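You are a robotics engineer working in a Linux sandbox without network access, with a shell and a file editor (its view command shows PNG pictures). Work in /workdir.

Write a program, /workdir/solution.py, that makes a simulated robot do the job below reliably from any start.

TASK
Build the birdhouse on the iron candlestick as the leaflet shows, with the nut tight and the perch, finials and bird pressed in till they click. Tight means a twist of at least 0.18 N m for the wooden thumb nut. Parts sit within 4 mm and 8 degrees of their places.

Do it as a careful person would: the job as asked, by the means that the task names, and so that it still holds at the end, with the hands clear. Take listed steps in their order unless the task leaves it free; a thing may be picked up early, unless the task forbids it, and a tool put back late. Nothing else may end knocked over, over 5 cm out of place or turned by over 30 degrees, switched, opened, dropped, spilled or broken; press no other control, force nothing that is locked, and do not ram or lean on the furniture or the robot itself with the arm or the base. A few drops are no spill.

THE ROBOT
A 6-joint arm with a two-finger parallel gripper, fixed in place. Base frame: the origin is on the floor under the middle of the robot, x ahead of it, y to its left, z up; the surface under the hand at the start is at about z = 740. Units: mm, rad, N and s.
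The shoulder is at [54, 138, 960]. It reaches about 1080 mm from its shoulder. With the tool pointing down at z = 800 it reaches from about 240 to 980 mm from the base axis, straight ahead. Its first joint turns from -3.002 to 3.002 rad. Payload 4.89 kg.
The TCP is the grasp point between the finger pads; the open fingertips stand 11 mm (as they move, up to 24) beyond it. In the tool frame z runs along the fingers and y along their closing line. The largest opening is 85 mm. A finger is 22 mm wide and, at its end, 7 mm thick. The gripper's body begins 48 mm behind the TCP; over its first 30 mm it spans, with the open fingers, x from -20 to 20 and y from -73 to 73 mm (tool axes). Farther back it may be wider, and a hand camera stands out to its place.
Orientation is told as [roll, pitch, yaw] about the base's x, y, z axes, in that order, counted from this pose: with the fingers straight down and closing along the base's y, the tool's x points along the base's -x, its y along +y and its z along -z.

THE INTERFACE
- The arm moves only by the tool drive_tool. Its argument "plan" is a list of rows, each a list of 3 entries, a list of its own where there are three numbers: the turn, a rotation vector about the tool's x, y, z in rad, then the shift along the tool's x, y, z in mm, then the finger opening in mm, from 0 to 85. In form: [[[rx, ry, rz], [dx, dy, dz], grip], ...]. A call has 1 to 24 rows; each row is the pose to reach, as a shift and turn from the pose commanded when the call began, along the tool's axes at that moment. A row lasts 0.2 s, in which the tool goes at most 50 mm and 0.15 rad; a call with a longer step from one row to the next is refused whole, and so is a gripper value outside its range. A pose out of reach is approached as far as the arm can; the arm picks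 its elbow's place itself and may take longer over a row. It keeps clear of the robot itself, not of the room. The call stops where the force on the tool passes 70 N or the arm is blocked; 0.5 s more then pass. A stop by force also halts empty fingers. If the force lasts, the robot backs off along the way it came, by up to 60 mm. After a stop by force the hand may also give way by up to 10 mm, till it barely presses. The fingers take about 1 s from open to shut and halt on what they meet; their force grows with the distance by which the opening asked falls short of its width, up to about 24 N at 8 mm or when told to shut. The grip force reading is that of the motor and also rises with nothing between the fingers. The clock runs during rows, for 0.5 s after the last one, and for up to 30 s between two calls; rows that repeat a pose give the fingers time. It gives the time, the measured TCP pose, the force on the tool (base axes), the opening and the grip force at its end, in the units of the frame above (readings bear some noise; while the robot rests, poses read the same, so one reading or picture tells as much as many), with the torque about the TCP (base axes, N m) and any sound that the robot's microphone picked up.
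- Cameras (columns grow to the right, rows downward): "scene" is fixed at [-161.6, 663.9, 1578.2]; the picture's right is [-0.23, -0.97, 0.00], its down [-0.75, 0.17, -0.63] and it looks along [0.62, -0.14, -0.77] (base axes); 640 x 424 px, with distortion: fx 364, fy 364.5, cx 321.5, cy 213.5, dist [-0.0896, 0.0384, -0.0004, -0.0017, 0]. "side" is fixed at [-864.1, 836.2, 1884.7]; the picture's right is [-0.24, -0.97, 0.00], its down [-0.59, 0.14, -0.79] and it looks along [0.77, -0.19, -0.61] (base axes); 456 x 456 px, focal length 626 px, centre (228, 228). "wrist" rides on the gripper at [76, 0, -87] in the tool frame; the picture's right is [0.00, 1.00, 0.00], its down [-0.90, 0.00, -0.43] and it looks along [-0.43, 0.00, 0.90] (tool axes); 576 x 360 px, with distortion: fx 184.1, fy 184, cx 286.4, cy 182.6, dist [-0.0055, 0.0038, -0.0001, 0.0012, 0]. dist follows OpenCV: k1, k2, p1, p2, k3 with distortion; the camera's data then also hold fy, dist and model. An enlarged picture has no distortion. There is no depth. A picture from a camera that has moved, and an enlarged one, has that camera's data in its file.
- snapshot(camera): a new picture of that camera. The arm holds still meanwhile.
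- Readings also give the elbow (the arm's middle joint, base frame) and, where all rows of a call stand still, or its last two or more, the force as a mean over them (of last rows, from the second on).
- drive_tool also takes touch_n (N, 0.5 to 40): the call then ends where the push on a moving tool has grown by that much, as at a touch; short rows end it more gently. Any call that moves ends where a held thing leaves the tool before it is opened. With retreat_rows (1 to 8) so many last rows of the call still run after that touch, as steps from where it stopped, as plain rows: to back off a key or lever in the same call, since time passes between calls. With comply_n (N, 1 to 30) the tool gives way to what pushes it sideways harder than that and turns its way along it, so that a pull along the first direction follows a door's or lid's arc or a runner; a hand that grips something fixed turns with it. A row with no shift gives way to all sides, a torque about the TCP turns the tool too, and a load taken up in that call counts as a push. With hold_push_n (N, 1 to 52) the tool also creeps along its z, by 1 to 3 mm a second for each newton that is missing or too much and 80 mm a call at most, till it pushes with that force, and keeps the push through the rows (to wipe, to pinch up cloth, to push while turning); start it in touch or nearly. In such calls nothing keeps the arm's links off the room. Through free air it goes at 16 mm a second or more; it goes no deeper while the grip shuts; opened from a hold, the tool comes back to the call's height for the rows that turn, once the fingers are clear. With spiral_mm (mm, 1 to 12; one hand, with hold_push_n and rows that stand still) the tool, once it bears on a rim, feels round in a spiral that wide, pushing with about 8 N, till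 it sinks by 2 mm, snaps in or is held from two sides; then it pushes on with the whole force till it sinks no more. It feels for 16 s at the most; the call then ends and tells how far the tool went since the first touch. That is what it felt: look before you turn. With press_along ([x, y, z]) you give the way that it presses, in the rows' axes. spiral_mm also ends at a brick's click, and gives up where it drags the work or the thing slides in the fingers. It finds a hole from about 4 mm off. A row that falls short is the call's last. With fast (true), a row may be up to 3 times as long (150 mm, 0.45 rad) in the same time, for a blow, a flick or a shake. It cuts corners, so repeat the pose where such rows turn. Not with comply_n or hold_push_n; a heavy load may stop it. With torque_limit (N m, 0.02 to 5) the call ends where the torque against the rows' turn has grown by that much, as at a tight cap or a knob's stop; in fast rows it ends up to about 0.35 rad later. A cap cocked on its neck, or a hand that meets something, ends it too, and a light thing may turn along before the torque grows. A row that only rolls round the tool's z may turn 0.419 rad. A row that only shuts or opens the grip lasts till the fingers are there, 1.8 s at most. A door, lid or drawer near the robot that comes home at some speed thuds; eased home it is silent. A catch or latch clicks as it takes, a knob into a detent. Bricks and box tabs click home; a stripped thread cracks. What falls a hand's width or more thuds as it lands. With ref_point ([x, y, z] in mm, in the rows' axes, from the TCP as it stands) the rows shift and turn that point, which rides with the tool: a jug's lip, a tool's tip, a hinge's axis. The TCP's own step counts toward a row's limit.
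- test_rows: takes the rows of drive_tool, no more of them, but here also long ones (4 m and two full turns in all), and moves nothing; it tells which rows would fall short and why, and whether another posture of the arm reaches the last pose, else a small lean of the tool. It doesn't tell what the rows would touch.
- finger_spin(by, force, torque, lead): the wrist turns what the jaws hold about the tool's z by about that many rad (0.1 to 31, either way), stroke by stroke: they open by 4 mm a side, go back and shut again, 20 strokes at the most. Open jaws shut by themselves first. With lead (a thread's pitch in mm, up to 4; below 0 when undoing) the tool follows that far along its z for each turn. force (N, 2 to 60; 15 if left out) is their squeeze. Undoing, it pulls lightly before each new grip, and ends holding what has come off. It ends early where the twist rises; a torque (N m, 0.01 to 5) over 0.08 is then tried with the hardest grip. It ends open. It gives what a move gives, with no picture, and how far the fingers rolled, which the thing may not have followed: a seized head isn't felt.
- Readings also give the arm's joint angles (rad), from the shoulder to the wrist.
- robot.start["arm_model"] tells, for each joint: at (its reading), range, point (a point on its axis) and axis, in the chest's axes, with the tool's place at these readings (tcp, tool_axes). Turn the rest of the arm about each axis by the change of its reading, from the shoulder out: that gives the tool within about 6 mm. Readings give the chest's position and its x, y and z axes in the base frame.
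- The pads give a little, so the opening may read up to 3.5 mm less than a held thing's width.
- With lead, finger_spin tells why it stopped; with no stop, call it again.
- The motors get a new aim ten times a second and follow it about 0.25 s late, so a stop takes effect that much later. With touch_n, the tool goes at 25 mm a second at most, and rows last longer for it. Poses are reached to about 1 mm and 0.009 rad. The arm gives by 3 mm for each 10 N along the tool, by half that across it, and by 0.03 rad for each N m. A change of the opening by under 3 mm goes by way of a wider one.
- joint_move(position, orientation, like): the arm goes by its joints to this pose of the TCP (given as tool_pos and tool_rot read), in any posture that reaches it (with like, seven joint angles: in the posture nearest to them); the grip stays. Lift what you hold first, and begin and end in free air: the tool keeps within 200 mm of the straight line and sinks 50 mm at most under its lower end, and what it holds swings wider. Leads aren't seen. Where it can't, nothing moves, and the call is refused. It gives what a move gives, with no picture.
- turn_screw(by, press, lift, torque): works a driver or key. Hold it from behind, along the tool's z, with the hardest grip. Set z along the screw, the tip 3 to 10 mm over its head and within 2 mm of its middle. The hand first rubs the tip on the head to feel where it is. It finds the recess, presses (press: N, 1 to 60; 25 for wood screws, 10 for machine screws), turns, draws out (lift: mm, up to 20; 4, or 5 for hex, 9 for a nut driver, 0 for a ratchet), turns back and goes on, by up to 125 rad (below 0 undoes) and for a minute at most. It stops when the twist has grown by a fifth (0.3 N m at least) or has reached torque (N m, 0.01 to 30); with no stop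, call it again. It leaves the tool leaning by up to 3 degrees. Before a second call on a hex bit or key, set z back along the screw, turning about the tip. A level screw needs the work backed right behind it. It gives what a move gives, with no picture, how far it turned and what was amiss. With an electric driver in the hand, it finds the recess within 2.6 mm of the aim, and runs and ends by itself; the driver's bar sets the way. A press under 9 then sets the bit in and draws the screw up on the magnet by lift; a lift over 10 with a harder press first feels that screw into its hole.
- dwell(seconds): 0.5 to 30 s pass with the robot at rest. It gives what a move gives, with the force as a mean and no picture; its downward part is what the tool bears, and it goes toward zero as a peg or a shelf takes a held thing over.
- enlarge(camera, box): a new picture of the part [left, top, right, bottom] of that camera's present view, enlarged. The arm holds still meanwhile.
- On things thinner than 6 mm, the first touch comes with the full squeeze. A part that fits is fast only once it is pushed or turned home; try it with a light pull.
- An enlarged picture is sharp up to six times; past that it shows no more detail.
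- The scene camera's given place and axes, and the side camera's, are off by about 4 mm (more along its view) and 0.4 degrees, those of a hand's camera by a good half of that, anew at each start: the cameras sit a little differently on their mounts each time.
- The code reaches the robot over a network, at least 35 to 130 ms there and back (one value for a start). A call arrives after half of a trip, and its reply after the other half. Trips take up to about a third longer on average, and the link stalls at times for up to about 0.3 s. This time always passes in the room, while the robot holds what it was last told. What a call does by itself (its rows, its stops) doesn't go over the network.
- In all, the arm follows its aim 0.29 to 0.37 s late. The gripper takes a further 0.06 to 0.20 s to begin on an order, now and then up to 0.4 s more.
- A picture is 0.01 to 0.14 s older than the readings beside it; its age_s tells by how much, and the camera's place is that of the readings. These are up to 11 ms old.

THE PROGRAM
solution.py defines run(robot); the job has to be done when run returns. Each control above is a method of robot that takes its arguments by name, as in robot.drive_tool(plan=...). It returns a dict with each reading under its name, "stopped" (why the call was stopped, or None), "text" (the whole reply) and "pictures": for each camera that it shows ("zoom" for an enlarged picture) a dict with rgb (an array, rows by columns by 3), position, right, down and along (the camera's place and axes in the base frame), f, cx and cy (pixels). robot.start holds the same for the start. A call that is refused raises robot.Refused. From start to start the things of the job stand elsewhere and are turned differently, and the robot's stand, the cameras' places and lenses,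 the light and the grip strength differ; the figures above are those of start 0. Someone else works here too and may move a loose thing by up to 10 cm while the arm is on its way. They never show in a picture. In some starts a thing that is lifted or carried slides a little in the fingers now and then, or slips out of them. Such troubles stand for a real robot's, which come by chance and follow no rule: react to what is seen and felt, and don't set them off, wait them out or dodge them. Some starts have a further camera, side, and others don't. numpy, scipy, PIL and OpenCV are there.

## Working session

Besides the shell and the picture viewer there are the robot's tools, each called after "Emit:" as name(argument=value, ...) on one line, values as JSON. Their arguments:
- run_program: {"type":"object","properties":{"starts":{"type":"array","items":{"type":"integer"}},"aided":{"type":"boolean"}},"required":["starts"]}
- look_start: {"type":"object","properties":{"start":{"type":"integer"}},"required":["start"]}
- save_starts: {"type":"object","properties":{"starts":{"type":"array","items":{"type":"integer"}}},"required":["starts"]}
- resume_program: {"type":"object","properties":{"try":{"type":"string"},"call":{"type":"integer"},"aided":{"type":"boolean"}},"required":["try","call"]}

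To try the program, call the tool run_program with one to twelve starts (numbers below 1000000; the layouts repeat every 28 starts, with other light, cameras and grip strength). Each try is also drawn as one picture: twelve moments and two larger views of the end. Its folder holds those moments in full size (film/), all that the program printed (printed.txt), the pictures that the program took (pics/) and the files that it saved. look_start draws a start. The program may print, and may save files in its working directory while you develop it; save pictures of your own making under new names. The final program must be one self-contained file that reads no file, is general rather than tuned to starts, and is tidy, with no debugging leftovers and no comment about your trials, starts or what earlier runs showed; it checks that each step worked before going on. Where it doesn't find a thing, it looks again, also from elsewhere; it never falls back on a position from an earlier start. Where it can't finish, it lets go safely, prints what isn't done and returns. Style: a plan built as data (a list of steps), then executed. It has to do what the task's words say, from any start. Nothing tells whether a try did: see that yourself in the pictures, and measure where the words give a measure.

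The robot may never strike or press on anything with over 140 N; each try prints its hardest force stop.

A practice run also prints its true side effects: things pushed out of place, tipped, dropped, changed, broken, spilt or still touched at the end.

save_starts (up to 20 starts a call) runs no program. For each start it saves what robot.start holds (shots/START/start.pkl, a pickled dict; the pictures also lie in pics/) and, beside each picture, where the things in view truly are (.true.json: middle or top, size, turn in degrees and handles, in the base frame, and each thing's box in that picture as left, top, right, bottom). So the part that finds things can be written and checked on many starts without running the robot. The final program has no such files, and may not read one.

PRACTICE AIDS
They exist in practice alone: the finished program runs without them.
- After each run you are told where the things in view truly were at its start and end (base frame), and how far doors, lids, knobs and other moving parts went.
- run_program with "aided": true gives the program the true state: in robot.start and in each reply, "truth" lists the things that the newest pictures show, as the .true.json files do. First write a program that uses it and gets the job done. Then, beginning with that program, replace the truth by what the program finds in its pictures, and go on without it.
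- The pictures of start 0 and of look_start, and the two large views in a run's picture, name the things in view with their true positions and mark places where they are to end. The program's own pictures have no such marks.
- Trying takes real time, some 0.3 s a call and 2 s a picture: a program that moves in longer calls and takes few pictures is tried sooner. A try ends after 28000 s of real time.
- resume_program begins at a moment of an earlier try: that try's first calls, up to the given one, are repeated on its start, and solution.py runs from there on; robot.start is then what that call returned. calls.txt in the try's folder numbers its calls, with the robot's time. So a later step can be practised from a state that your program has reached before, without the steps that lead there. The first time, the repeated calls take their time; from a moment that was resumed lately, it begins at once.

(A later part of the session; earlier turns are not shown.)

Emit:
run_program(starts=[28,29,31,34,35,36,37,41], aided=true)

```text
start 28: the program ran to its end; ended at 2310 s after 1217 calls; force stops 0; side effects: none; picture: runs/027_start28/film.png
truly, at the start (base frame, mm): iron candlestick middle [453.0, 491.0, 787.0], turned -29.0 degrees; birdhouse floor middle [267.0, 565.0, 753.0], turned -39.0 degrees; plain back gable middle [273.0, 825.0, 815.0], turned -49.0 degrees; front gable middle [367.0, 715.0, 816.0], turned -49.0 degrees; side wall middle [606.0, 518.0, 784.0], turned -41.0 degrees; side wall middle [688.0, 447.0, 784.0], turned -41.0 degrees; birdhouse roof middle [501.0, 308.0, 786.0], turned -132.0 degrees; fence picket middle [688.0, 313.0, 773.0], turned -42.0 degrees; fence picket middle [722.0, 350.0, 773.0], turned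 -42.0 degrees; fence picket middle [756.0, 386.0, 773.0], turned -42.0 degrees; fence picket middle [724.0, 280.0, 773.0], turned -42.0 degrees; fence picket middle [757.0, 317.0, 773.0], turned -42.0 degrees; fence picket middle [791.0, 354.0, 773.0], turned -42.0 degrees; wooden thumb nut middle [498.0, 632.0, 749.0], turned -141.0 degrees; pine perch middle [103.0, 710.0, 777.0], turned -72.0 degrees; ridge finial middle [179.0, 734.0, 774.0], turned -72.0 degrees
truly, at the end (base frame, mm): iron candlestick middle [453.0, 491.0, 787.0], turned -29.0 degrees; birdhouse floor middle [442.0, 471.0, 828.0], turned -29.0 degrees; plain back gable middle [472.0, 525.0, 882.0], turned 151.0 degrees; front gable middle [434.0, 456.0, 883.0], turned -29.0 degrees; side wall middle [418.0, 510.0, 865.0], turned -119.0 degrees; side wall middle [488.0, 472.0, 865.0], turned 61.0 degrees; birdhouse roof middle [453.0, 491.0, 929.0], turned -29.0 degrees; fence picket middle [425.0, 399.0, 844.0], turned 152.0 degrees; fence picket middle [443.0, 388.0, 844.0], turned 151.0 degrees; fence picket middle [463.0, 378.0, 844.0], turned -29.0 degrees; fence picket middle [391.0, 417.0, 844.0], turned 151.0 degrees; fence picket middle [372.0, 428.0, 844.0], turned 152.0 degrees; fence picket middle [352.0, 438.0, 844.0], turned -28.0 degrees; wooden thumb nut middle [453.0, 491.0, 836.0], turned -142.0 degrees; pine perch middle [423.0, 436.0, 867.0], turned 165.0 degrees; ridge finial middle [429.0, 447.0, 987.0], turned -125.0 degrees
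#193 LET GO wall 2 at [606. 517. 309.]
#193 travel Trouble the wall 2 slipped out
#220 found wall 2 at [584. 536. 793.] up [0.89 0.03 0.46] in None
#235 pick Trouble the wall 2 could not be grasped
#262 found wall 2 at [582. 530. 793.] up [-0.89 -0.15  0.42] in None
#275 pick Trouble the wall 2 could not be grasped
#301 found wall 2 at [584. 527. 791.] up [-0.92 -0.14  0.36] in None
#333 DONE 4 real 337
#333 drag wall 2 [  21. -118.]
#345 choose_move Trouble the hand cannot get at the wall 2
#373 found wall 2 at [585. 527. 791.] up [-0.92 -0.14  0.37] in None
#434 found wall 2 at [417. 509. 865.] up [-0.02  0.01  1.  ] in floor
#498 LET GO picket 6 at [555. 384. 126.]
#498 travel Trouble the picket 6 slipped out
#526 found picket 6 at [587. 424. 743.] up [-0. -1.  0.] in None
#560 DONE 7 real 175
#615 LET GO picket 5 at [670. 385. 124.]
#615 travel Trouble the picket 5 slipped out
#642 found picket 5 at [600. 356. 743.] up [-0. -1. -0.] in None
#693 found picket 5 at [290. 594. 743.] up [ 0. -1.  0.] in None
#759 DONE 9 real 390
#772 LET GO picket 2 at [764. 310. 154.]
#772 travel Trouble the picket 2 slipped out
#799 found picket 2 at [752. 322. 774.] up [0.33 0.   0.94] in picket rack
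#835 DONE 10 real 160
#849 LET GO picket 4 at [754. 386. 121.]
#849 travel Trouble the picket 4 slipped out
#877 found picket 4 at [761. 383. 774.] up [-0.32 -0.04  0.95] in picket rack
#911 DONE 11 real 167
#992 LET GO finial 1 at [117. 666. 118.]
#992 travel Trouble the finial 1 slipped out
#1020 found finial 1 at [117. 664. 775.] up [-0.01 -0.01  1.  ] in tray
#1059 DONE 14 real 144
#1071 LET GO finial 2 at [179. 735. 127.]
#1071 travel Trouble the finial 2 slipped out
#1099 found finial 2 at [180. 734. 774.] up [0. 0. 1.] in tray
#1140 DONE 15 real 175
#1152 LET GO bird at [194. 688. 121.]
#1152 travel Trouble the bird slipped out
#1178 found bird at [198. 687. 783.] up [-0.4   0.14  0.91] in tray
#1216 DONE 16 real 144
calls 1217 real 2982

start 29: the program ran to its end; ended at 1897 s after 1072 calls; force stops 0; side effects: none; picture: runs/027_start29/film.png
truly, at the start (base frame, mm): iron candlestick middle [611.0, 650.0, 787.0], turned -165.0 degrees; birdhouse floor middle [347.0, 629.0, 753.0], turned 142.0 degrees; plain back gable middle [429.0, 924.0, 815.0], turned -29.0 degrees; front gable middle [555.0, 853.0, 816.0], turned -29.0 degrees; side wall middle [792.0, 530.0, 784.0], turned -32.0 degrees; side wall middle [884.0, 473.0, 784.0], turned -32.0 degrees; birdhouse roof middle [667.0, 387.0, 786.0], turned 34.0 degrees; fence picket middle [685.0, 239.0, 773.0], turned -53.0 degrees; fence picket middle [725.0, 269.0, 773.0], turned -53.0 degrees; fence picket middle [765.0, 299.0, 773.0], turned -53.0 degrees; fence picket middle [714.0, 201.0, 773.0], turned -53.0 degrees; fence picket middle [754.0, 231.0, 773.0], turned -53.0 degrees; fence picket middle [794.0, 261.0, 773.0], turned -53.0 degrees; wooden thumb nut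 middle [469.0, 463.0, 749.0], turned -168.0 degrees; pine perch middle [227.0, 820.0, 777.0], turned -54.0 degrees; ridge finial middle [292.0, 867.0, 774.0], turned -54.0 degrees
truly, at the end (base frame, mm): iron candlestick middle [611.0, 649.0, 787.0], turned -165.0 degrees; birdhouse floor middle [590.0, 643.0, 828.0], turned -75.0 degrees; plain back gable middle [650.0, 659.0, 882.0], turned 105.0 degrees; front gable middle [573.0, 639.0, 882.0], turned -76.0 degrees; side wall middle [623.0, 610.0, 865.0], turned 15.0 degrees; side wall middle [602.0, 688.0, 865.0], turned 15.0 degrees; birdhouse roof middle [611.0, 649.0, 929.0], turned 105.0 degrees; fence picket middle [526.0, 606.0, 844.0], turned -75.0 degrees; fence picket middle [531.0, 585.0, 844.0], turned -75.0 degrees; fence picket middle [537.0, 564.0, 844.0], turned 104.0 degrees; fence picket middle [516.0, 643.0, 844.0], turned 105.0 degrees; fence picket middle [510.0, 665.0, 844.0], turned 105.0 degrees; fence picket middle [504.0, 685.0, 844.0], turned 105.0 degrees; wooden thumb nut middle [611.0, 649.0, 836.0], turned -134.0 degrees; pine perch middle [551.0, 633.0, 867.0], turned 105.0 degrees; ridge finial middle [563.0, 636.0, 987.0], turned -159.0 degrees
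#103 drag gable rack [-21. -37.]
#342 LET GO perch at [276. 789. 160.]
#342 travel Trouble the perch slipped out
#370 found perch at [299. 823. 769.] up [1.   0.   0.05] in None
#414 found perch at [423. 593. 747.] up [ 1.   -0.    0.05] in None
#458 DONE 6 real 249
#506 LET GO picket 4 at [720. 193. 158.]
#506 travel Trouble the picket 4 slipped out
#532 found picket 4 at [710. 197. 773.] up [-0.01 -0.25  0.97] in picket rack
#565 DONE 8 real 160
#646 LET GO picket 3 at [765. 296. 122.]
#646 travel Trouble the picket 3 slipped out
#674 found picket 3 at [764. 299. 773.] up [0.   0.01 1.  ] in picket rack
#705 DONE 11 real 161
#719 LET GO picket 6 at [794. 260. 123.]
#719 travel Trouble the picket 6 slipped out
#746 found picket 6 at [786. 260. 774.] up [-0.2  -0.27  0.94] in picket rack
#781 DONE 12 real 210
#828 LET GO finial 1 at [331. 729. 118.]
#828 travel Trouble the finial 1 slipped out
#854 found finial 1 at [296. 758. 748.] up [ 1.   -0.    0.03] in None
#894 DONE 14 real 168
#908 LET GO finial 2 at [293. 867. 147.]
#908 travel Trouble the finial 2 slipped out
#947 found finial 2 at [286. 870. 777.] up [0.34 0.   0.94] in tray
#987 DONE 15 real 208
#1000 LET GO bird at [390. 686. 120.]
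#1000 travel Trouble the bird slipped out
#1028 found bird at [483. 645. 750.] up [ 0.13 -0.97  0.19] in None
#1071 DONE 16 real 168
calls 1072 real 2531

start 31: the program ran to its end; ended at 3126 s after 1835 calls; force stops 0; side effects: none; picture: runs/027_start31/film.png
truly, at the start (base frame, mm): iron candlestick middle [470.0, 623.0, 787.0], turned -134.0 degrees; birdhouse floor middle [241.0, 640.0, 753.0], turned -53.0 degrees; plain back gable middle [366.0, 923.0, 815.0], turned -20.0 degrees; front gable middle [501.0, 874.0, 816.0], turned -20.0 degrees; side wall middle [652.0, 560.0, 784.0], turned -54.0 degrees; side wall middle [715.0, 472.0, 784.0], turned -54.0 degrees; birdhouse roof middle [522.0, 390.0, 786.0], turned -154.0 degrees; fence picket middle [585.0, 260.0, 773.0], turned -40.0 degrees; fence picket middle [617.0, 298.0, 773.0], turned -40.0 degrees; fence picket middle [649.0, 337.0, 773.0], turned -40.0 degrees; fence picket middle [622.0, 229.0, 773.0], turned -40.0 degrees; fence picket middle [654.0, 268.0, 773.0], turned -40.0 degrees; fence picket middle [686.0, 306.0, 773.0], turned -40.0 degrees; wooden thumb nut middle [354.0, 421.0, 749.0], turned -8.0 degrees; pine perch middle [166.0, 844.0, 777.0], turned -38.0 degrees; ridge finial middle [214.0, 907.0, 774.0], turned -38.0 degrees
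truly, at the end (base frame, mm): iron candlestick middle [469.0, 624.0, 787.0], turned -134.0 degrees; birdhouse floor middle [454.0, 607.0, 828.0], turned -44.0 degrees; plain back gable middle [497.0, 652.0, 882.0], turned 136.0 degrees; front gable middle [718.0, 557.0, 761.0], turned -172.0 degrees; side wall middle [441.0, 652.0, 865.0], turned 46.0 degrees; side wall middle [497.0, 597.0, 865.0], turned -136.0 degrees; birdhouse roof middle [522.0, 390.0, 786.0], turned -154.0 degrees; fence picket middle [585.0, 260.0, 773.0], turned -40.0 degrees; fence picket middle [617.0, 298.0, 773.0], turned -40.0 degrees; fence picket middle [649.0, 337.0, 773.0], turned -40.0 degrees; fence picket middle [622.0, 229.0, 773.0], turned -40.0 degrees; fence picket middle [654.0, 268.0, 773.0], turned -40.0 degrees; fence picket middle [686.0, 306.0, 773.0], turned -40.0 degrees; wooden thumb nut middle [469.0, 624.0, 836.0], turned -109.0 degrees; pine perch middle [303.0, 709.0, 747.0], turned -114.0 degrees; ridge finial middle [215.0, 908.0, 774.0], turned -38.0 degrees
#119 found nut at [301. 709. 748.] up [0. 0. 1.] in None
#200 set Trouble the back gable does not go in
#236 set Trouble the back gable does not go in
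#272 set Trouble the back gable does not go in
#305 found back gable at [284. 711. 807.] up [ 0. -0.  1.] in None
#412 set Trouble the front gable does not go in
#473 set Trouble the front gable does not go in
#506 set Trouble the front gable does not go in
#540 found front gable at [293. 712. 807.] up [0. 0. 1.] in None
#623 set Trouble the wall 2 does not go in
#660 set Trouble the wall 2 does not go in
#717 set Trouble the wall 2 does not go in
#752 found wall 2 at [281. 725. 779.] up [-0. -0.  1.] in None
#834 set Trouble the wall 1 does not go in
#924 click Trouble the perch does not click
#970 click Trouble the perch does not click
#1011 set Trouble the perch does not go in
#1044 found perch at [293. 712. 766.] up [ 0. -0.  1.] in None
#1101 click Trouble the perch does not click
#1147 click Trouble the perch does not click
#1188 set Trouble the perch does not go in
#1221 found perch at [294. 708. 766.] up [-0.  0.  1.] in None
#1278 click Trouble the perch does not click
#1324 click Trouble the perch does not click
#1334 travel Trouble the perch slipped out
#1361 found perch at [200. 738. 747.] up [1.   0.   0.05] in None
#1434 click Trouble the perch does not click
#1478 click Trouble the perch does not click
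#1525 found perch at [294. 710. 747.] up [1.   0.   0.05] in None
#1581 click Trouble the perch does not click
#1591 line_up Trouble the perch sits askew in the fingers
#1637 found perch at [290. 711. 747.] up [1.   0.   0.05] in None
#1691 click Trouble the perch does not click
#1735 click Trouble the perch does not click
#1743 travel Trouble the perch slipped out
llow(poses, stride, **options)
  File "solution.py", line 2160, in _chaos
    return _follow(self, waypoints, stride, **options)
  File "solution.py", line 840, in follow
    self.read(self.robot.drive_tool(plan=plan, **options))
              ~~~~~~~~~~~~~~~~~~~~~^^^^^^^^^^^^^^^^^^^^^^
  File "solution.py", line 2073, in call
    if _time.time() - _T0 > _CAP[0]: raise SystemError('real time cap')
                                     ^^^^^^^^^^^^^^^^^^^^^^^^^^^^^^^^^^
SystemError: real time cap

calls 1835 real 4007

start 34: the program ran to its end; ended at 1530 s after 860 calls; force stops 0; side effects: none; picture: runs/027_start34/film.png
truly, at the start (base frame, mm): iron candlestick middle [577.0, 507.0, 787.0], turned -166.0 degrees; birdhouse floor middle [396.0, 608.0, 753.0], turned -52.0 degrees; plain back gable middle [595.0, 832.0, 815.0], turned -20.0 degrees; front gable middle [731.0, 783.0, 816.0], turned -20.0 degrees; side wall middle [779.0, 542.0, 784.0], turned -50.0 degrees; side wall middle [849.0, 460.0, 784.0], turned -50.0 degrees; birdhouse roof middle [714.0, 387.0, 786.0], turned 52.0 degrees; fence picket middle [744.0, 226.0, 773.0], turned -37.0 degrees; fence picket middle [774.0, 266.0, 773.0], turned -37.0 degrees; fence picket middle [804.0, 306.0, 773.0], turned -37.0 degrees; fence picket middle [783.0, 197.0, 773.0], turned -37.0 degrees; fence picket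 middle [813.0, 237.0, 773.0], turned -37.0 degrees; fence picket middle [843.0, 277.0, 773.0], turned -37.0 degrees; wooden thumb nut middle [645.0, 298.0, 749.0], turned -145.0 degrees; pine perch middle [328.0, 788.0, 777.0], turned -38.0 degrees; ridge finial middle [378.0, 850.0, 774.0], turned -38.0 degrees
truly, at the end (base frame, mm): iron candlestick middle [577.0, 507.0, 787.0], turned -166.0 degrees; birdhouse floor middle [555.0, 502.0, 828.0], turned -75.0 degrees; plain back gable middle [615.0, 517.0, 882.0], turned 105.0 degrees; front gable middle [539.0, 497.0, 882.0], turned -75.0 degrees; side wall middle [588.0, 469.0, 865.0], turned 15.0 degrees; side wall middle [567.0, 546.0, 865.0], turned 15.0 degrees; birdhouse roof middle [578.0, 508.0, 929.0], turned 105.0 degrees; fence picket middle [491.0, 465.0, 844.0], turned -75.0 degrees; fence picket middle [496.0, 444.0, 844.0], turned -75.0 degrees; fence picket middle [501.0, 422.0, 844.0], turned -76.0 degrees; fence picket middle [481.0, 502.0, 844.0], turned 105.0 degrees; fence picket middle [476.0, 524.0, 844.0], turned 105.0 degrees; fence picket middle [470.0, 544.0, 844.0], turned 105.0 degrees; wooden thumb nut middle [577.0, 507.0, 836.0], turned -146.0 degrees; pine perch middle [517.0, 491.0, 867.0], turned -75.0 degrees; ridge finial middle [530.0, 495.0, 986.0], turned -122.0 degrees
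#92 drag gable rack [-14. -39.]
#376 LET GO picket 3 at [735. 298. 296.]
#376 travel Trouble the picket 3 slipped out
#404 found picket 3 at [732. 282. 766.] up [-0.  0.  1.] in None
#439 DONE 8 real 180
#640 LET GO finial 1 at [449. 654. 192.]
#640 travel Trouble the finial 1 slipped out
#666 found finial 1 at [432. 682. 749.] up [1.   0.   0.04] in None
#703 DONE 14 real 166
#717 LET GO finial 2 at [378. 849. 126.]
#717 travel Trouble the finial 2 slipped out
#744 found finial 2 at [377. 850. 774.] up [-0.01  0.    1.  ] in tray
#781 DONE 15 real 199
#795 LET GO bird at [459. 647. 120.]
#795 travel Trouble the bird slipped out
#822 found bird at [424. 671. 750.] up [ 0.14 -0.97  0.19] in None
#859 DONE 16 real 156
calls 860 real 2115

start 35: the program ran to its end; ended at 2557 s after 1245 calls; force stops 0; side effects: none; picture: runs/027_start35/film.png
truly, at the start (base frame, mm): iron candlestick middle [433.0, 551.0, 787.0], turned 19.0 degrees; birdhouse floor middle [366.0, 749.0, 753.0], turned -137.0 degrees; plain back gable middle [365.0, 983.0, 815.0], turned -36.0 degrees; front gable middle [482.0, 898.0, 816.0], turned -36.0 degrees; side wall middle [708.0, 622.0, 784.0], turned -45.0 degrees; side wall middle [784.0, 545.0, 784.0], turned -45.0 degrees; birdhouse roof middle [627.0, 495.0, 786.0], turned -128.0 degrees; fence picket middle [672.0, 344.0, 773.0], turned -36.0 degrees; fence picket middle [702.0, 384.0, 773.0], turned -36.0 degrees; fence picket middle [731.0, 424.0, 773.0], turned -36.0 degrees; fence picket middle [711.0, 315.0, 773.0], turned -36.0 degrees; fence picket middle [740.0, 356.0, 773.0], turned -36.0 degrees; fence picket middle [770.0, 396.0, 773.0], turned -36.0 degrees; wooden thumb nut middle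 [166.0, 748.0, 749.0], turned -42.0 degrees; pine perch middle [206.0, 839.0, 777.0], turned -32.0 degrees; ridge finial middle [247.0, 907.0, 774.0], turned -32.0 degrees
truly, at the end (base frame, mm): iron candlestick middle [438.0, 539.0, 787.0], turned 13.0 degrees; birdhouse floor middle [416.0, 534.0, 828.0], turned -77.0 degrees; plain back gable middle [476.0, 548.0, 883.0], turned 103.0 degrees; front gable middle [399.0, 530.0, 882.0], turned -76.0 degrees; side wall middle [447.0, 501.0, 865.0], turned 13.0 degrees; side wall middle [429.0, 578.0, 865.0], turned 14.0 degrees; birdhouse roof middle [438.0, 539.0, 929.0], turned -77.0 degrees; fence picket middle [351.0, 499.0, 844.0], turned 103.0 degrees; fence picket middle [356.0, 477.0, 844.0], turned -77.0 degrees; fence picket middle [361.0, 456.0, 844.0], turned -77.0 degrees; fence picket middle [342.0, 535.0, 844.0], turned 104.0 degrees; fence picket middle [337.0, 557.0, 844.0], turned -77.0 degrees; fence picket middle [352.0, 714.0, 743.0], turned -90.0 degrees; wooden thumb nut middle [438.0, 539.0, 836.0], turned -106.0 degrees; pine perch middle [377.0, 524.0, 867.0], turned -76.0 degrees; ridge finial middle [389.0, 527.0, 987.0], turned -47.0 degrees
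#581 found picket 2 at [717. 352. 761.] up [ 0.  1. -0.] in None
#650 DONE 10 real 229
#664 LET GO picket 4 at [731. 424. 121.]
#664 travel Trouble the picket 4 slipped out
#691 found picket 4 at [733. 428. 773.] up [ 0.01 -0.24  0.97] in picket rack
#723 DONE 11 real 195
#740 LET GO picket 1 at [724. 370. 171.]
#740 travel Trouble the picket 1 slipped out
#767 found picket 1 at [626. 373. 743.] up [ 0. -1. -0.] in None
#838 found picket 1 at [348. 714. 766.] up [-0. -0.  1.] in None
#851 travel Trouble the picket 1 slipped out
#879 found picket 1 at [343. 657. 743.] up [0. 1. 0.] in None
#931 found picket 1 at [352. 714. 743.] up [ 0.  1. -0.] in None
#935 travel Trouble the hand was stopped on its way
#936 travel Trouble the hand was stopped on its way
#937 travel Trouble the hand was stopped on its way
#938 travel Trouble the hand was stopped on its way
#939 travel Trouble the hand was stopped on its way
#940 travel Trouble the hand was stopped on its way
#941 travel Trouble the hand was stopped on its way
#942 travel Trouble the hand was stopped on its way
#943 travel Trouble the hand was stopped on its way
#944 travel Trouble the hand was stopped on its way
#945 travel Trouble the hand was stopped on its way
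#946 travel Trouble the hand was stopped on its way
#947 travel Trouble the hand was stopped on its way
#948 travel Trouble the hand was stopped on its way
#949 travel Trouble the hand was stopped on its way
#950 travel Trouble the hand was stopped on its way
#951 travel Trouble the hand was stopped on its way
#952 travel Trouble the hand was stopped on its way
#953 travel Trouble the hand was stopped on its way
#954 travel Trouble the hand was stopped on its way
#955 travel Trouble the hand was stopped on its way
#956 travel Trouble the hand was stopped on its way
#957 travel Trouble the hand was stopped on its way
#958 travel Trouble the hand was stopped on its way
#959 travel Trouble the hand was stopped on its way
#960 travel Trouble the hand was stopped on its way
#960 FAILED 12 the hand was stopped on its way
#1005 LET GO finial 1 at [246. 814. 118.]
#1005 travel Trouble the finial 1 slipped out
#1031 found finial 1 at [258. 815. 770.] up [1.   0.   0.03] in None
#1069 DONE 14 real 184
#1125 LET GO bird at [288. 882. 121.]
#1125 travel Trouble the bird slipped out
#1151 found bird at [262. 896. 773.] up [-0.12 -0.96  0.24] in None
#1206 found bird at [594. 454. 752.] up [-0.11 -0.98  0.14] in None
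#1244 DONE 16 real 273
calls 1245 real 3566

start 36: the program ran to its end; ended at 2589 s after 1302 calls; force stops 0; side effects: house bird on the floor; picture: runs/027_start36/film.png
truly, at the start (base frame, mm): iron candlestick middle [619.0, 684.0, 787.0], turned 127.0 degrees; birdhouse floor middle [354.0, 674.0, 753.0], turned 139.0 degrees; plain back gable middle [366.0, 950.0, 815.0], turned -49.0 degrees; front gable middle [460.0, 840.0, 816.0], turned -49.0 degrees; side wall middle [789.0, 573.0, 784.0], turned -58.0 degrees; side wall middle [846.0, 482.0, 784.0], turned -58.0 degrees; birdhouse roof middle [653.0, 458.0, 786.0], turned -125.0 degrees; fence picket middle [709.0, 292.0, 773.0], turned -36.0 degrees; fence picket middle [738.0, 332.0, 773.0], turned -36.0 degrees; fence picket middle [767.0, 372.0, 773.0], turned -36.0 degrees; fence picket middle [747.0, 263.0, 773.0], turned -36.0 degrees; fence picket middle [777.0, 304.0, 773.0], turned -36.0 degrees; fence picket middle [806.0, 344.0, 773.0], turned -36.0 degrees; wooden thumb nut middle [540.0, 387.0, 749.0], turned -119.0 degrees; pine perch middle [174.0, 791.0, 777.0], turned -29.0 degrees; ridge finial middle [213.0, 861.0, 774.0], turned -29.0 degrees
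truly, at the end (base frame, mm): iron candlestick middle [619.0, 683.0, 787.0], turned 127.0 degrees; birdhouse floor middle [601.0, 670.0, 828.0], turned -53.0 degrees; plain back gable middle [651.0, 707.0, 882.0], turned 127.0 degrees; front gable middle [587.0, 659.0, 882.0], turned -53.0 degrees; side wall middle [595.0, 716.0, 865.0], turned -143.0 degrees; side wall middle [644.0, 651.0, 865.0], turned 37.0 degrees; birdhouse roof middle [619.0, 683.0, 929.0], turned -53.0 degrees; fence picket middle [506.0, 677.0, 844.0], turned 126.0 degrees; fence picket middle [533.0, 642.0, 844.0], turned 127.0 degrees; fence picket middle [519.0, 660.0, 844.0], turned 126.0 degrees; fence picket middle [555.0, 612.0, 844.0], turned -54.0 degrees; fence picket middle [568.0, 594.0, 844.0], turned -53.0 degrees; fence picket middle [582.0, 576.0, 844.0], turned -54.0 degrees; wooden thumb nut middle [619.0, 683.0, 836.0], turned -80.0 degrees; pine perch middle [569.0, 646.0, 867.0], turned -53.0 degrees; ridge finial middle [579.0, 653.0, 986.0], turned -23.0 degrees
#269 set Trouble the wall 1 does not go in
#410 LET GO picket 1 at [670. 369. 154.]
#410 travel Trouble the picket 1 slipped out
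#439 found picket 1 at [698. 376. 743.] up [-0. -1.  0.] in None
#472 DONE 7 real 169
#553 LET GO picket 3 at [773. 371. 125.]
#553 travel Trouble the picket 3 slipped out
#581 found picket 3 at [767. 373. 773.] up [0.   0.01 1.  ] in picket rack
#630 DONE 10 real 204
#644 LET GO picket 6 at [808. 344. 121.]
#644 travel Trouble the picket 6 slipped out
#685 found picket 6 at [808. 348. 773.] up [ 0.02 -0.25  0.97] in picket rack
#717 DONE 11 real 258
#763 found picket 1 at [364. 664. 743.] up [ 0. -1. -0.] in None
#898 LET GO finial 1 at [221. 765. 115.]
#898 travel Trouble the finial 1 slipped out
#927 found finial 1 at [217. 768. 774.] up [0. 0. 1.] in tray
#962 DONE 14 real 157
#1018 LET GO bird at [256. 836. 119.]
#1018 travel Trouble the bird slipped out
#1301 FAILED 16 the bird is lost
calls 1302 real 3399

start 37: the program ran to its end; ended at 2626 s after 1466 calls; force stops 0; side effects: none; picture: runs/027_start37/film.png
truly, at the start (base frame, mm): iron candlestick middle [528.0, 719.0, 787.0], turned 84.0 degrees; birdhouse floor middle [258.0, 674.0, 753.0], turned -56.0 degrees; plain back gable middle [326.0, 993.0, 815.0], turned -46.0 degrees; front gable middle [427.0, 890.0, 816.0], turned -46.0 degrees; side wall middle [660.0, 610.0, 784.0], turned -29.0 degrees; side wall middle [754.0, 557.0, 784.0], turned -29.0 degrees; birdhouse roof middle [571.0, 424.0, 786.0], turned -10.0 degrees; fence picket middle [682.0, 301.0, 773.0], turned -37.0 degrees; fence picket middle [712.0, 340.0, 773.0], turned -37.0 degrees; fence picket middle [742.0, 380.0, 773.0], turned -37.0 degrees; fence picket middle [720.0, 272.0, 773.0], turned -37.0 degrees; fence picket middle [750.0, 311.0, 773.0], turned -37.0 degrees; fence picket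 middle [780.0, 351.0, 773.0], turned -37.0 degrees; wooden thumb nut middle [416.0, 491.0, 749.0], turned 129.0 degrees; pine perch middle [148.0, 830.0, 777.0], turned -42.0 degrees; ridge finial middle [202.0, 889.0, 774.0], turned -42.0 degrees
truly, at the end (base frame, mm): iron candlestick middle [528.0, 718.0, 787.0], turned 84.0 degrees; birdhouse floor middle [526.0, 695.0, 828.0], turned -6.0 degrees; plain back gable middle [532.0, 758.0, 883.0], turned 174.0 degrees; front gable middle [525.0, 678.0, 882.0], turned -6.0 degrees; side wall middle [569.0, 715.0, 865.0], turned -96.0 degrees; side wall middle [489.0, 722.0, 865.0], turned -96.0 degrees; birdhouse roof middle [528.0, 718.0, 929.0], turned -6.0 degrees; fence picket middle [538.0, 622.0, 844.0], turned -6.0 degrees; fence picket middle [457.0, 630.0, 844.0], turned -7.0 degrees; fence picket middle [479.0, 628.0, 844.0], turned 174.0 degrees; fence picket middle [501.0, 626.0, 844.0], turned 174.0 degrees; fence picket middle [560.0, 620.0, 844.0], turned -6.0 degrees; fence picket middle [582.0, 618.0, 844.0], turned -6.0 degrees; wooden thumb nut middle [528.0, 718.0, 836.0], turned 116.0 degrees; pine perch middle [522.0, 656.0, 867.0], turned 174.0 degrees; ridge finial middle [523.0, 668.0, 986.0], turned -65.0 degrees
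#32 pick Trouble the floor has been moved
#61 set Trouble the floor does not go in
#103 LET GO nut at [415. 491.  76.]
#103 travel Trouble the nut slipped out
#130 found nut at [416. 491. 749.] up [ 0. -0.  1.] in None
#167 DONE 1 real 318
#167 drag gable rack [-30. -29.]
#195 travel Trouble the back gable slipped out
#222 found back gable at [312. 946. 827.] up [-0.  0.  1.] in None
#346 LET GO wall 2 at [648. 484. 154.]
#346 travel Trouble the wall 2 slipped out
#372 found wall 2 at [637. 479. 765.] up [0.   0.77 0.64] in None
#454 DONE 5 real 263
#521 LET GO picket 6 at [609. 526. 247.]
#521 travel Trouble the picket 6 slipped out
#548 found picket 6 at [662. 457. 743.] up [0. 1. 0.] in None
#603 found picket 6 at [328. 676. 743.] up [ 0. -1.  0.] in None
#655 set Trouble the picket 6 does not go in
#676 DONE 7 real 395
#735 LET GO picket 5 at [632. 511. 126.]
#735 travel Trouble the picket 5 slipped out
#763 found picket 5 at [662. 447. 743.] up [ 0. -1.  0.] in None
#797 DONE 9 real 181
#819 LET GO picket 4 at [566. 556. 208.]
#819 travel Trouble the picket 4 slipped out
#847 found picket 4 at [486. 528. 743.] up [-0. -1. -0.] in None
#921 DONE 10 real 260
#937 LET GO picket 1 at [733. 397. 122.]
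#937 travel Trouble the picket 1 slipped out
#964 found picket 1 at [754. 379. 784.] up [ 0. -0.  1.] in None
#1000 DONE 11 real 168
#1015 LET GO picket 5 at [662. 446. 109.]
#1015 travel Trouble the picket 5 slipped out
#1043 found picket 5 at [688. 454. 743.] up [0. 1. 0.] in None
#1116 DONE 12 real 215
#1161 LET GO finial 1 at [184. 795. 118.]
#1161 travel Trouble the finial 1 slipped out
#1189 found finial 1 at [202. 720. 749.] up [ 1.   -0.    0.03] in None
#1228 DONE 14 real 168
#1287 LET GO bird at [362. 720. 121.]
#1287 travel Trouble the bird slipped out
#1315 found bird at [380. 702. 751.] up [ 0.17  0.98 -0.11] in None
#1388 found bird at [544. 443. 750.] up [0.16 0.97 0.18] in None
#1465 DONE 16 real 405
calls 1466 real 3346

start 41: the program ran to its end; ended at 3016 s after 1716 calls; force stops 0; side effects: house front is still touched; picture: runs/027_start41/film.png
truly, at the start (base frame, mm): iron candlestick middle [588.0, 650.0, 787.0], turned -174.0 degrees; birdhouse floor middle [340.0, 670.0, 753.0], turned -136.0 degrees; plain back gable middle [411.0, 922.0, 815.0], turned -55.0 degrees; front gable middle [494.0, 804.0, 816.0], turned -55.0 degrees; side wall middle [760.0, 555.0, 784.0], turned -51.0 degrees; side wall middle [828.0, 472.0, 784.0], turned -51.0 degrees; birdhouse roof middle [571.0, 340.0, 786.0], turned 121.0 degrees; fence picket middle [712.0, 270.0, 773.0], turned -47.0 degrees; fence picket middle [748.0, 304.0, 773.0], turned -47.0 degrees; fence picket middle [785.0, 338.0, 773.0], turned -47.0 degrees; fence picket middle [745.0, 235.0, 773.0], turned -47.0 degrees; fence picket middle [781.0, 269.0, 773.0], turned -47.0 degrees; fence picket middle [818.0, 303.0, 773.0], turned -47.0 degrees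; wooden thumb nut middle [188.0, 646.0, 749.0], turned -73.0 degrees; pine perch middle [203.0, 839.0, 777.0], turned -70.0 degrees; ridge finial middle [278.0, 865.0, 774.0], turned -70.0 degrees
truly, at the end (base frame, mm): iron candlestick middle [587.0, 652.0, 787.0], turned -173.0 degrees; birdhouse floor middle [565.0, 650.0, 828.0], turned -83.0 degrees; plain back gable middle [301.0, 640.0, 806.0], turned 97.0 degrees; front gable middle [548.0, 648.0, 890.0], turned -83.0 degrees; side wall middle [760.0, 555.0, 784.0], turned -51.0 degrees; side wall middle [828.0, 472.0, 784.0], turned -51.0 degrees; birdhouse roof middle [571.0, 340.0, 786.0], turned 121.0 degrees; fence picket middle [712.0, 270.0, 773.0], turned -47.0 degrees; fence picket middle [748.0, 304.0, 773.0], turned -47.0 degrees; fence picket middle [785.0, 338.0, 773.0], turned -47.0 degrees; fence picket middle [745.0, 235.0, 773.0], turned -47.0 degrees; fence picket middle [781.0, 269.0, 773.0], turned -47.0 degrees; fence picket middle [818.0, 303.0, 773.0], turned -47.0 degrees; wooden thumb nut middle [587.0, 652.0, 836.0], turned -92.0 degrees; pine perch middle [203.0, 839.0, 777.0], turned -70.0 degrees; ridge finial middle [278.0, 865.0, 774.0], turned -70.0 degrees
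 set Trouble the back gable does not go in
#316 found back gable at [306. 643. 806.] up [-0.  0.  1.] in None
#364 set Trouble the back gable does not go in
#400 set Trouble the back gable does not go in
#437 set Trouble the back gable does not go in
#470 found back gable at [304. 641. 806.] up [-0. -0.  1.] in None
#530 set Trouble the back gable does not go in
#566 set Trouble the back gable does not go in
#600 set Trouble the back gable does not go in
#633 found back gable at [303. 641. 806.] up [ 0. -0.  1.] in None
#680 set Trouble the back gable does not go in
#717 set Trouble the back gable does not go in
#753 set Trouble the back gable does not go in
#785 found back gable at [303. 641. 806.] up [-0. -0.  1.] in None
#837 set Trouble the back gable does not go in
#873 set Trouble the back gable does not go in
#909 set Trouble the back gable does not go in
#943 found back gable at [302. 640. 806.] up [ 0. -0.  1.] in None
#991 set Trouble the back gable does not go in
#1026 set Trouble the back gable does not go in
#1063 set Trouble the back gable does not go in
#1096 found back gable at [303. 640. 806.] up [ 0. -0.  1.] in None
#1144 set Trouble the back gable does not go in
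#1180 set Trouble the back gable does not go in
#1216 set Trouble the back gable does not go in
#1248 found back gable at [301. 640. 806.] up [ 0. -0.  1.] in None
#1295 set Trouble the back gable does not go in
#1332 set Trouble the back gable does not go in
#1368 set Trouble the back gable does not go in
#1400 found back gable at [303. 640. 806.] up [-0. -0.  1.] in None
#1448 set Trouble the back gable does not go in
#1484 set Trouble the back gable does not go in
#1520 set Trouble the back gable does not go in
#1552 found back gable at [303. 639. 806.] up [-0. -0.  1.] in None
#1601 set Trouble the back gable does not go in
#1637 set Trouble the back gable does not go in
#1673 set Trouble the back gable does not go in
#1673 FAILED 2 the back gable does not go in
llow(poses, stride, **options)
  File "solution.py", line 2160, in _chaos
    return _follow(self, waypoints, stride, **options)
  File "solution.py", line 840, in follow
    self.read(self.robot.drive_tool(plan=plan, **options))
              ~~~~~~~~~~~~~~~~~~~~~^^^^^^^^^^^^^^^^^^^^^^
  File "solution.py", line 2073, in call
    if _time.time() - _T0 > _CAP[0]: raise SystemError('real time cap')
                                     ^^^^^^^^^^^^^^^^^^^^^^^^^^^^^^^^^^
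SystemError: real time cap

calls 1716 real 4002
```

```bash
cd /workdir; grep -h "mount" runs/027*/log.txt | cut -c1-150; echo; sed -n '1,/#236/p' runs/027_start31/log.txt | cut -c1-140 | grep -v "drive [0-9]*  p" | head -120; cat /tmp/top.txt | sed -n 29,42p
```

```text
  mount -1.4 0.3 1.5 / -0.0 -0.1 -0.1 table 740.0 fixed -3.9 1.1 2.2 / 0.0 0.1 0.3
  mount -0.6 2.8 -5.7 / 0.2 -0.1 0.1 table 739.8 fixed 1.1 2.7 0.2 / 0.4 0.4 -0.1
  mount -0.7 -2.4 2.1 / -0.2 -0.1 0.1 table 740.2 fixed -8.7 10.6 6.7 / 0.4 0.2 0.1
  mount -1.3 1.6 2.7 / 0.3 0.3 -0.1 table 739.8 fixed -1.0 6.6 -3.3 / 0.1 -0.0 0.1
  mount -0.5 -0.2 2.5 / 0.1 -0.0 -0.1 table 740.3 fixed -4.1 3.9 1.8 / 0.2 0.1 0.1
  mount -1.2 0.3 -1.7 / 0.1 0.2 -0.2 table 740.1 fixed 0.2 0.2 -2.6 / -0.4 -0.2 -0.1
  mount 0.2 0.5 1.9 / -0.0 0.2 0.2 table 740.5 fixed -0.2 -1.2 1.4 / 0.3 0.1 0.5
  mount 0.2 0.2 -1.7 / -0.1 -0.1 -0.2 table 739.9 fixed -5.4 -25.3 -6.9 / -0.6 0.6 -0.1

  v0 search gable rack ok 0.83 0.83 0.54 0.54 | 429.1 895.0 1.7 / 0.0 0.1 -20.0
  v0 search wall rack ok 0.91 0.91 0.91 0.91 | 680.6 515.2 1.1 / -0.4 0.0 -53.9
  v0 search leaflet ok 0.87 0.87 0.74 0.74 0.66 | 771.5 571.0 3.4 / -0.5 0.1 -52.6
  v0 search floor ok 0.75 0.72 | 254.9 651.8 2.2 / -0.5 0.2 -52.3
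  v0 search candlestick ok 0.75 0.75 0.75 0.75 0.75 | 467.3 623.5 0.6 / -0.2 0.1 46.0
  v0 search roof ok 0.84 0.85 0.85 0.84 | 519.1 388.6 2.8 / -0.1 0.3 26.0
  v0 search picket rack ok 0.80 0.80 0.80 | 633.4 281.8 0.9 / 0.1 0.3 140.7
  v0 search tray ok 0.72 0.72 0.71 | 205.2 860.6 1.9 / 0.1 0.0 -37.7
  v0 search nut ok 0.84 0.85 0.85 0.84 0.84 | 351.2 420.7 0.5 / 0.0 -0.0 83.3
  v0 calibrate leaflet ok 0.87 0.87 | 1.6 2.0 2.4 / -0.4 -0.1 -0.1
  mount -0.7 -2.4 2.1 / -0.2 -0.1 0.1 table 740.2 fixed -8.7 10.6 6.7 / 0.4 0.2 0.1
STEP 0 call 27
PICK floor -> candlestick cost 0.2 off 0 lean 0 w71 play 0 real 270
  v1 locate floor ok 0.77 0.77 | -0.0 0.1 -0.1 / -0.0 0.0 0.1
    #33 t72.3 drive 4 {'touch_n': 6} p[258.8, 652.7, 761.7] F[0.7, 0.5, 1.0] w77.2   
  v2 pick floor ok 0.85 | 0.1 0.1 0.2 / 0.0 0.1 -0.1
  v4 examine floor FAIL 0.46 | 0.0 0.0 0.0 / 0.0 0.0 -0.0
  v6 examine floor FAIL 0.42 | 0.0 0.0 0.0 / 0.0 0.0 -0.0
  v8 examine floor ok 0.48 | -0.0 0.1 -0.2 / -0.3 -0.1 -0.1
  snug 0.86 of 0.00
  v9 locate candlestick ok 0.76 0.78 | -0.2 -0.4 0.1 / 0.0 0.1 0.2
  snug 0.89 of 0.86
  lined up for candlestick
    #62 t111.2 drive 24 {'touch_n': 5} p[469.9, 622.7, 836.8] F[-0.1, 1.4, 2.4] w71.2   
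    #63 t112.4 drive 3 {'touch_n': 5} p[469.9, 622.7, 836.8] F[0.0, 1.5, 0.5] w71.2 stopped in row 3: the force on the tool changed by as mu
  left 0.3 -0.2 0.2 / -0.3 0.2 0.1
  v10 check floor ok 0.80 0.80 | 0.3 -0.5 0.2 / -0.2 -0.1 0.1
  check True 0.7 0.2
STEP 1 call 67
PICK nut -> floor cost 2.0 off 0 lean 0 w34 play 0 real 363
  v11 locate nut ok 0.86 0.86 | -0.4 -0.1 -0.0 / -0.0 -0.0 -1.5
    #73 t126.3 drive 4 {'touch_n': 6} p[354.2, 421.2, 766.0] F[-0.4, -0.1, 0.3] w49.3   
  v12 pick nut ok 0.76 | -0.0 0.3 -0.0 / -0.2 -0.1 0.1
  v14 examine nut ok 0.68 0.75 0.75 0.75 0.74 | 3.3 -1.9 6.1 / -22.0 -38.2 -0.0
  snug 0.99 of 0.86
  snug 0.99 of 0.99
  lined up for None
    #89 t147.8 drive 9 {'touch_n': 5} p[282.1, 709.7, 769.7] F[0.3, 0.5, 1.0] w33.5 stopped in row 8: the force on the tool changed by as mu
  left 1.3 -1.0 0.2 / -0.1 0.1 -0.1
RECOVER nut 298.6 711.3 758.5 / -19.4 -90.2 27.5
  v18 pin_down nut ok 0.85 0.84 0.83 0.83 0.83 | -0.1 0.3 -0.6 / 0.6 0.1 -167.3
  v22 settle nut ok 0.83 0.83 0.83 0.83 0.83 | -0.2 0.2 -0.4 / 0.7 0.1 0.1
RECOVERED found nut at [301. 709. 748.] up [0. 0. 1.] in None
PICK nut -> floor cost 2.2 off 0 lean -0 w34 play 0 real 493
  v23 locate nut ok 0.87 0.87 | -0.1 0.2 0.0 / 0.0 0.0 -0.6
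    #125 t219.4 drive 4 {'touch_n': 6} p[300.1, 709.6, 766.3] F[-0.3, -0.1, -0.1] w50.0   
  v24 pick nut ok 0.81 | 0.1 -0.3 -0.0 / -0.2 0.4 -0.0
  v26 examine nut ok 0.72 | -0.0 0.1 -0.0 / 1.1 0.1 0.0
  snug 0.95 of 0.99
  v27 locate candlestick ok 0.72 0.72 | -0.4 -0.0 0.1 / 0.0 0.0 -0.1
  snug 0.92 of 0.95
  v28 refine candlestick ok 0.80 | 0.1 -0.0 -0.0 / 0.0 0.0 -0.0
  lined up for floor
    #146 t241.0 drive 4 {'touch_n': 4} p[469.5, 623.6, 860.4] F[-0.2, -0.2, -0.7] w33.5 stopped in row 4: the force on the tool changed by a
    #147 t310.3 finge 0 {'by': 31, 'force': 15, 'torque': 0.25, 'lead': 1.25} p[469.6, 623.4, 857.9] F[-0.2, -0.8, 0.5] w49.8   
    #148 t376.6 finge 0 {'by': 31, 'force': 15, 'torque': 0.25, 'lead': 1.25} p[469.2, 623.9, 856.3] F[-0.1, -0.2, 0.3] w49.3   
    #149 t414.1 finge 0 {'by': 31, 'force': 15, 'torque': 0.25, 'lead': 1.25} p[469.4, 623.5, 857.1] F[0.0, 0.6, 0.1] w49.3 the twist at the
  v29 check nut ok 0.90 0.90 | -0.2 -0.0 -0.2 / 0.0 0.0 0.0
  check True 0.3 0.0
STEP 2 call 153
PICK back gable -> floor cost 6.1 off 15 lean 15 w13 play 0 real 728
  v30 locate gable rack ok 0.77 0.77 | 0.4 -0.5 -0.0 / -0.0 -0.1 0.1
    #159 t428.8 drive 4 {'touch_n': 6} p[362.2, 914.9, 900.2] F[0.0, -0.5, 0.2] w29.3   
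  v31 pick back gable ok 0.78 | -0.4 -0.1 0.0 / -0.1 0.1 -0.0
  v33 examine back gable ok 0.40 0.54 0.54 0.53 0.49 | -5.2 0.6 -4.4 / 0.3 0.9 -0.1
  snug 0.32 of 0.95
  v34 locate candlestick ok 0.73 0.73 | -0.3 -0.2 -0.1 / -0.1 -0.0 0.0
  snug 0.44 of 0.32
  v35 refine candlestick ok 0.73 | 0.4 -0.4 0.1 / -0.1 -0.0 -0.0
  lined up for floor
    #181 t459.8 drive 18 {'touch_n': 5} p[500.9, 659.3, 977.8] F[0.0, -0.4, 0.6] w12.6 stopped in row 15: the force on the tool changed by a
    #182 t461.3 drive 10 {'touch_n': 5} p[501.2, 659.1, 977.8] F[0.4, 0.2, 0.9] w12.6 stopped in row 5: the force on the tool changed by as 
    #185 t466.6 drive 18 {'touch_n': 5} p[499.3, 658.4, 978.2] F[0.7, -0.1, 0.2] w12.6 stopped in row 13: the force on the tool changed by a
    #186 t468.0 drive 10 {'touch_n': 5} p[499.4, 657.9, 978.2] F[0.7, 0.9, -0.3] w12.6 stopped in row 5: the force on the tool changed by as
    #189 t473.4 drive 19 {'touch_n': 5} p[501.8, 660.0, 977.8] F[-0.7, -0.9, 0.9] w12.6 stopped in row 14: the force on the tool changed by 
    #190 t474.8 drive 10 {'touch_n': 5} p[502.1, 660.0, 977.9] F[-1.1, 0.2, 0.7] w12.6 stopped in row 4: the force on the tool changed by as
    #193 t480.3 drive 19 {'touch_n': 5} p[499.2, 659.8, 978.2] F[-0.4, -0.6, -0.2] w12.6 stopped in row 14: the force on the tool changed by
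    #194 t481.6 drive 10 {'touch_n': 5} p[499.2, 659.8, 978.2] F[0.4, -0.3, 0.1] w12.6 stopped in row 4: the force on the tool changed by as
    #197 t486.9 drive 19 {'touch_n': 5} p[502.2, 657.9, 977.9] F[0.2, 0.5, -0.1] w12.6 stopped in row 13: the force on the tool changed by a
    #198 t488.3 drive 10 {'touch_n': 5} p[502.7, 657.7, 977.9] F[-0.6, 0.3, 0.1] w12.6 stopped in row 4: the force on the tool changed by as
  !! set Trouble the back gable does not go in
  v37 examine back gable ok 0.24 0.66 0.63 0.63 0.63 | -0.2 5.2 -1.7 / 2.1 0.4 -0.2
  snug 0.40 of 0.32
  v38 locate candlestick ok 0.81 0.81 | -0.5 0.4 -0.2 / 0.0 0.0 0.0
  snug 0.41 of 0.40
  v39 refine candlestick ok 0.81 | 0.3 0.2 0.0 / -0.1 0.0 0.0
  lined up for floor
    #217 t510.7 drive 19 {'touch_n': 5} p[502.2, 658.8, 977.9] F[0.1, -0.7, 0.3] w12.6 stopped in row 15: the force on the tool changed by a
    #218 t512.1 drive 8 {'touch_n': 5} p[502.0, 658.7, 977.9] F[0.2, 0.4, 1.0] w12.6 stopped in row 4: the force on the tool changed by as m
    #221 t517.7 drive 18 {'touch_n': 5} p[499.5, 657.5, 978.4] F[0.1, 0.3, 0.3] w12.6 stopped in row 14: the force on the tool changed by as
    #222 t519.1 drive 8 {'touch_n': 5} p[499.9, 657.6, 978.4] F[0.3, 0.1, -0.3] w12.6 stopped in row 4: the force on the tool changed by as 
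    #225 t525.0 drive 19 {'touch_n': 5} p[503.3, 658.6, 977.9] F[0.1, 0.1, 1.0] w12.6 stopped in row 16: the force on the tool changed by as
    #226 t526.4 drive 8 {'touch_n': 5} p[503.1, 658.6, 977.9] F[0.6, 0.2, 0.3] w12.6 stopped in row 4: the force on the tool changed by as m
    #229 t532.2 drive 18 {'touch_n': 5} p[501.1, 659.6, 977.9] F[-0.1, 0.5, -0.7] w12.6 stopped in row 15: the force on the tool changed by 
    #230 t533.6 drive 8 {'touch_n': 5} p[500.3, 660.1, 978.3] F[-0.4, 0.5, -0.3] w12.6 stopped in row 4: the force on the tool changed by as
    #233 t539.4 drive 19 {'touch_n': 5} p[502.6, 657.0, 978.4] F[-0.1, 0.7, -0.7] w12.6 stopped in row 15: the force on the tool changed by 
    #234 t540.7 drive 8 {'touch_n': 5} p[502.6, 657.0, 978.3] F[0.2, -1.1, 1.0] w12.6 stopped in row 4: the force on the tool changed by as 
top - 05:49:09 up 11:30,  0 users,  load average: 0.75, 2.72, 1.84
%Cpu(s): 51.2 us,  2.4 sy,  0.0 ni, 46.3 id,  0.0 wa,  0.0 hi,  0.0 si,  0.0 st 
 9108 agent     20   0  604348 227128  54952 R  98.3   5.6   1:14.93 python3.13
 3585 root      20   0       0      0      0 I   4.9   0.0   1:49.70 kdamond.0
    1 root      10 -10   76620  22608  10148 S   0.0   0.6   2:19.54 process_a+
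    2 root      20   0       0      0      0 S   0.0   0.0   0:00.00 kthreadd
    3 root      20   0       0      0      0 S   0.0   0.0   0:00.00 pool_work+
    4 root       0 -20       0      0      0 I   0.0   0.0   0:00.00 kworker/R+
    5 root       0 -20       0      0      0 I   0.0   0.0   0:00.00 kworker/R+
    6 root       0 -20       0      0      0 I   0.0   0.0   0:00.00 kworker/R+
    7 root       0 -20       0      0      0 I   0.0   0.0   0:00.00 kworker/R+
    8 root       0 -20       0      0      0 I   0.0   0.0   0:00.00 kworker/R+
   10 root       0 -20       0      0      0 I   0.0   0.0   0:00.00 kworker/0+
   13 root       0 -20       0      0      0 I   0.0   0.0   0:00.00 kworker/R+
```

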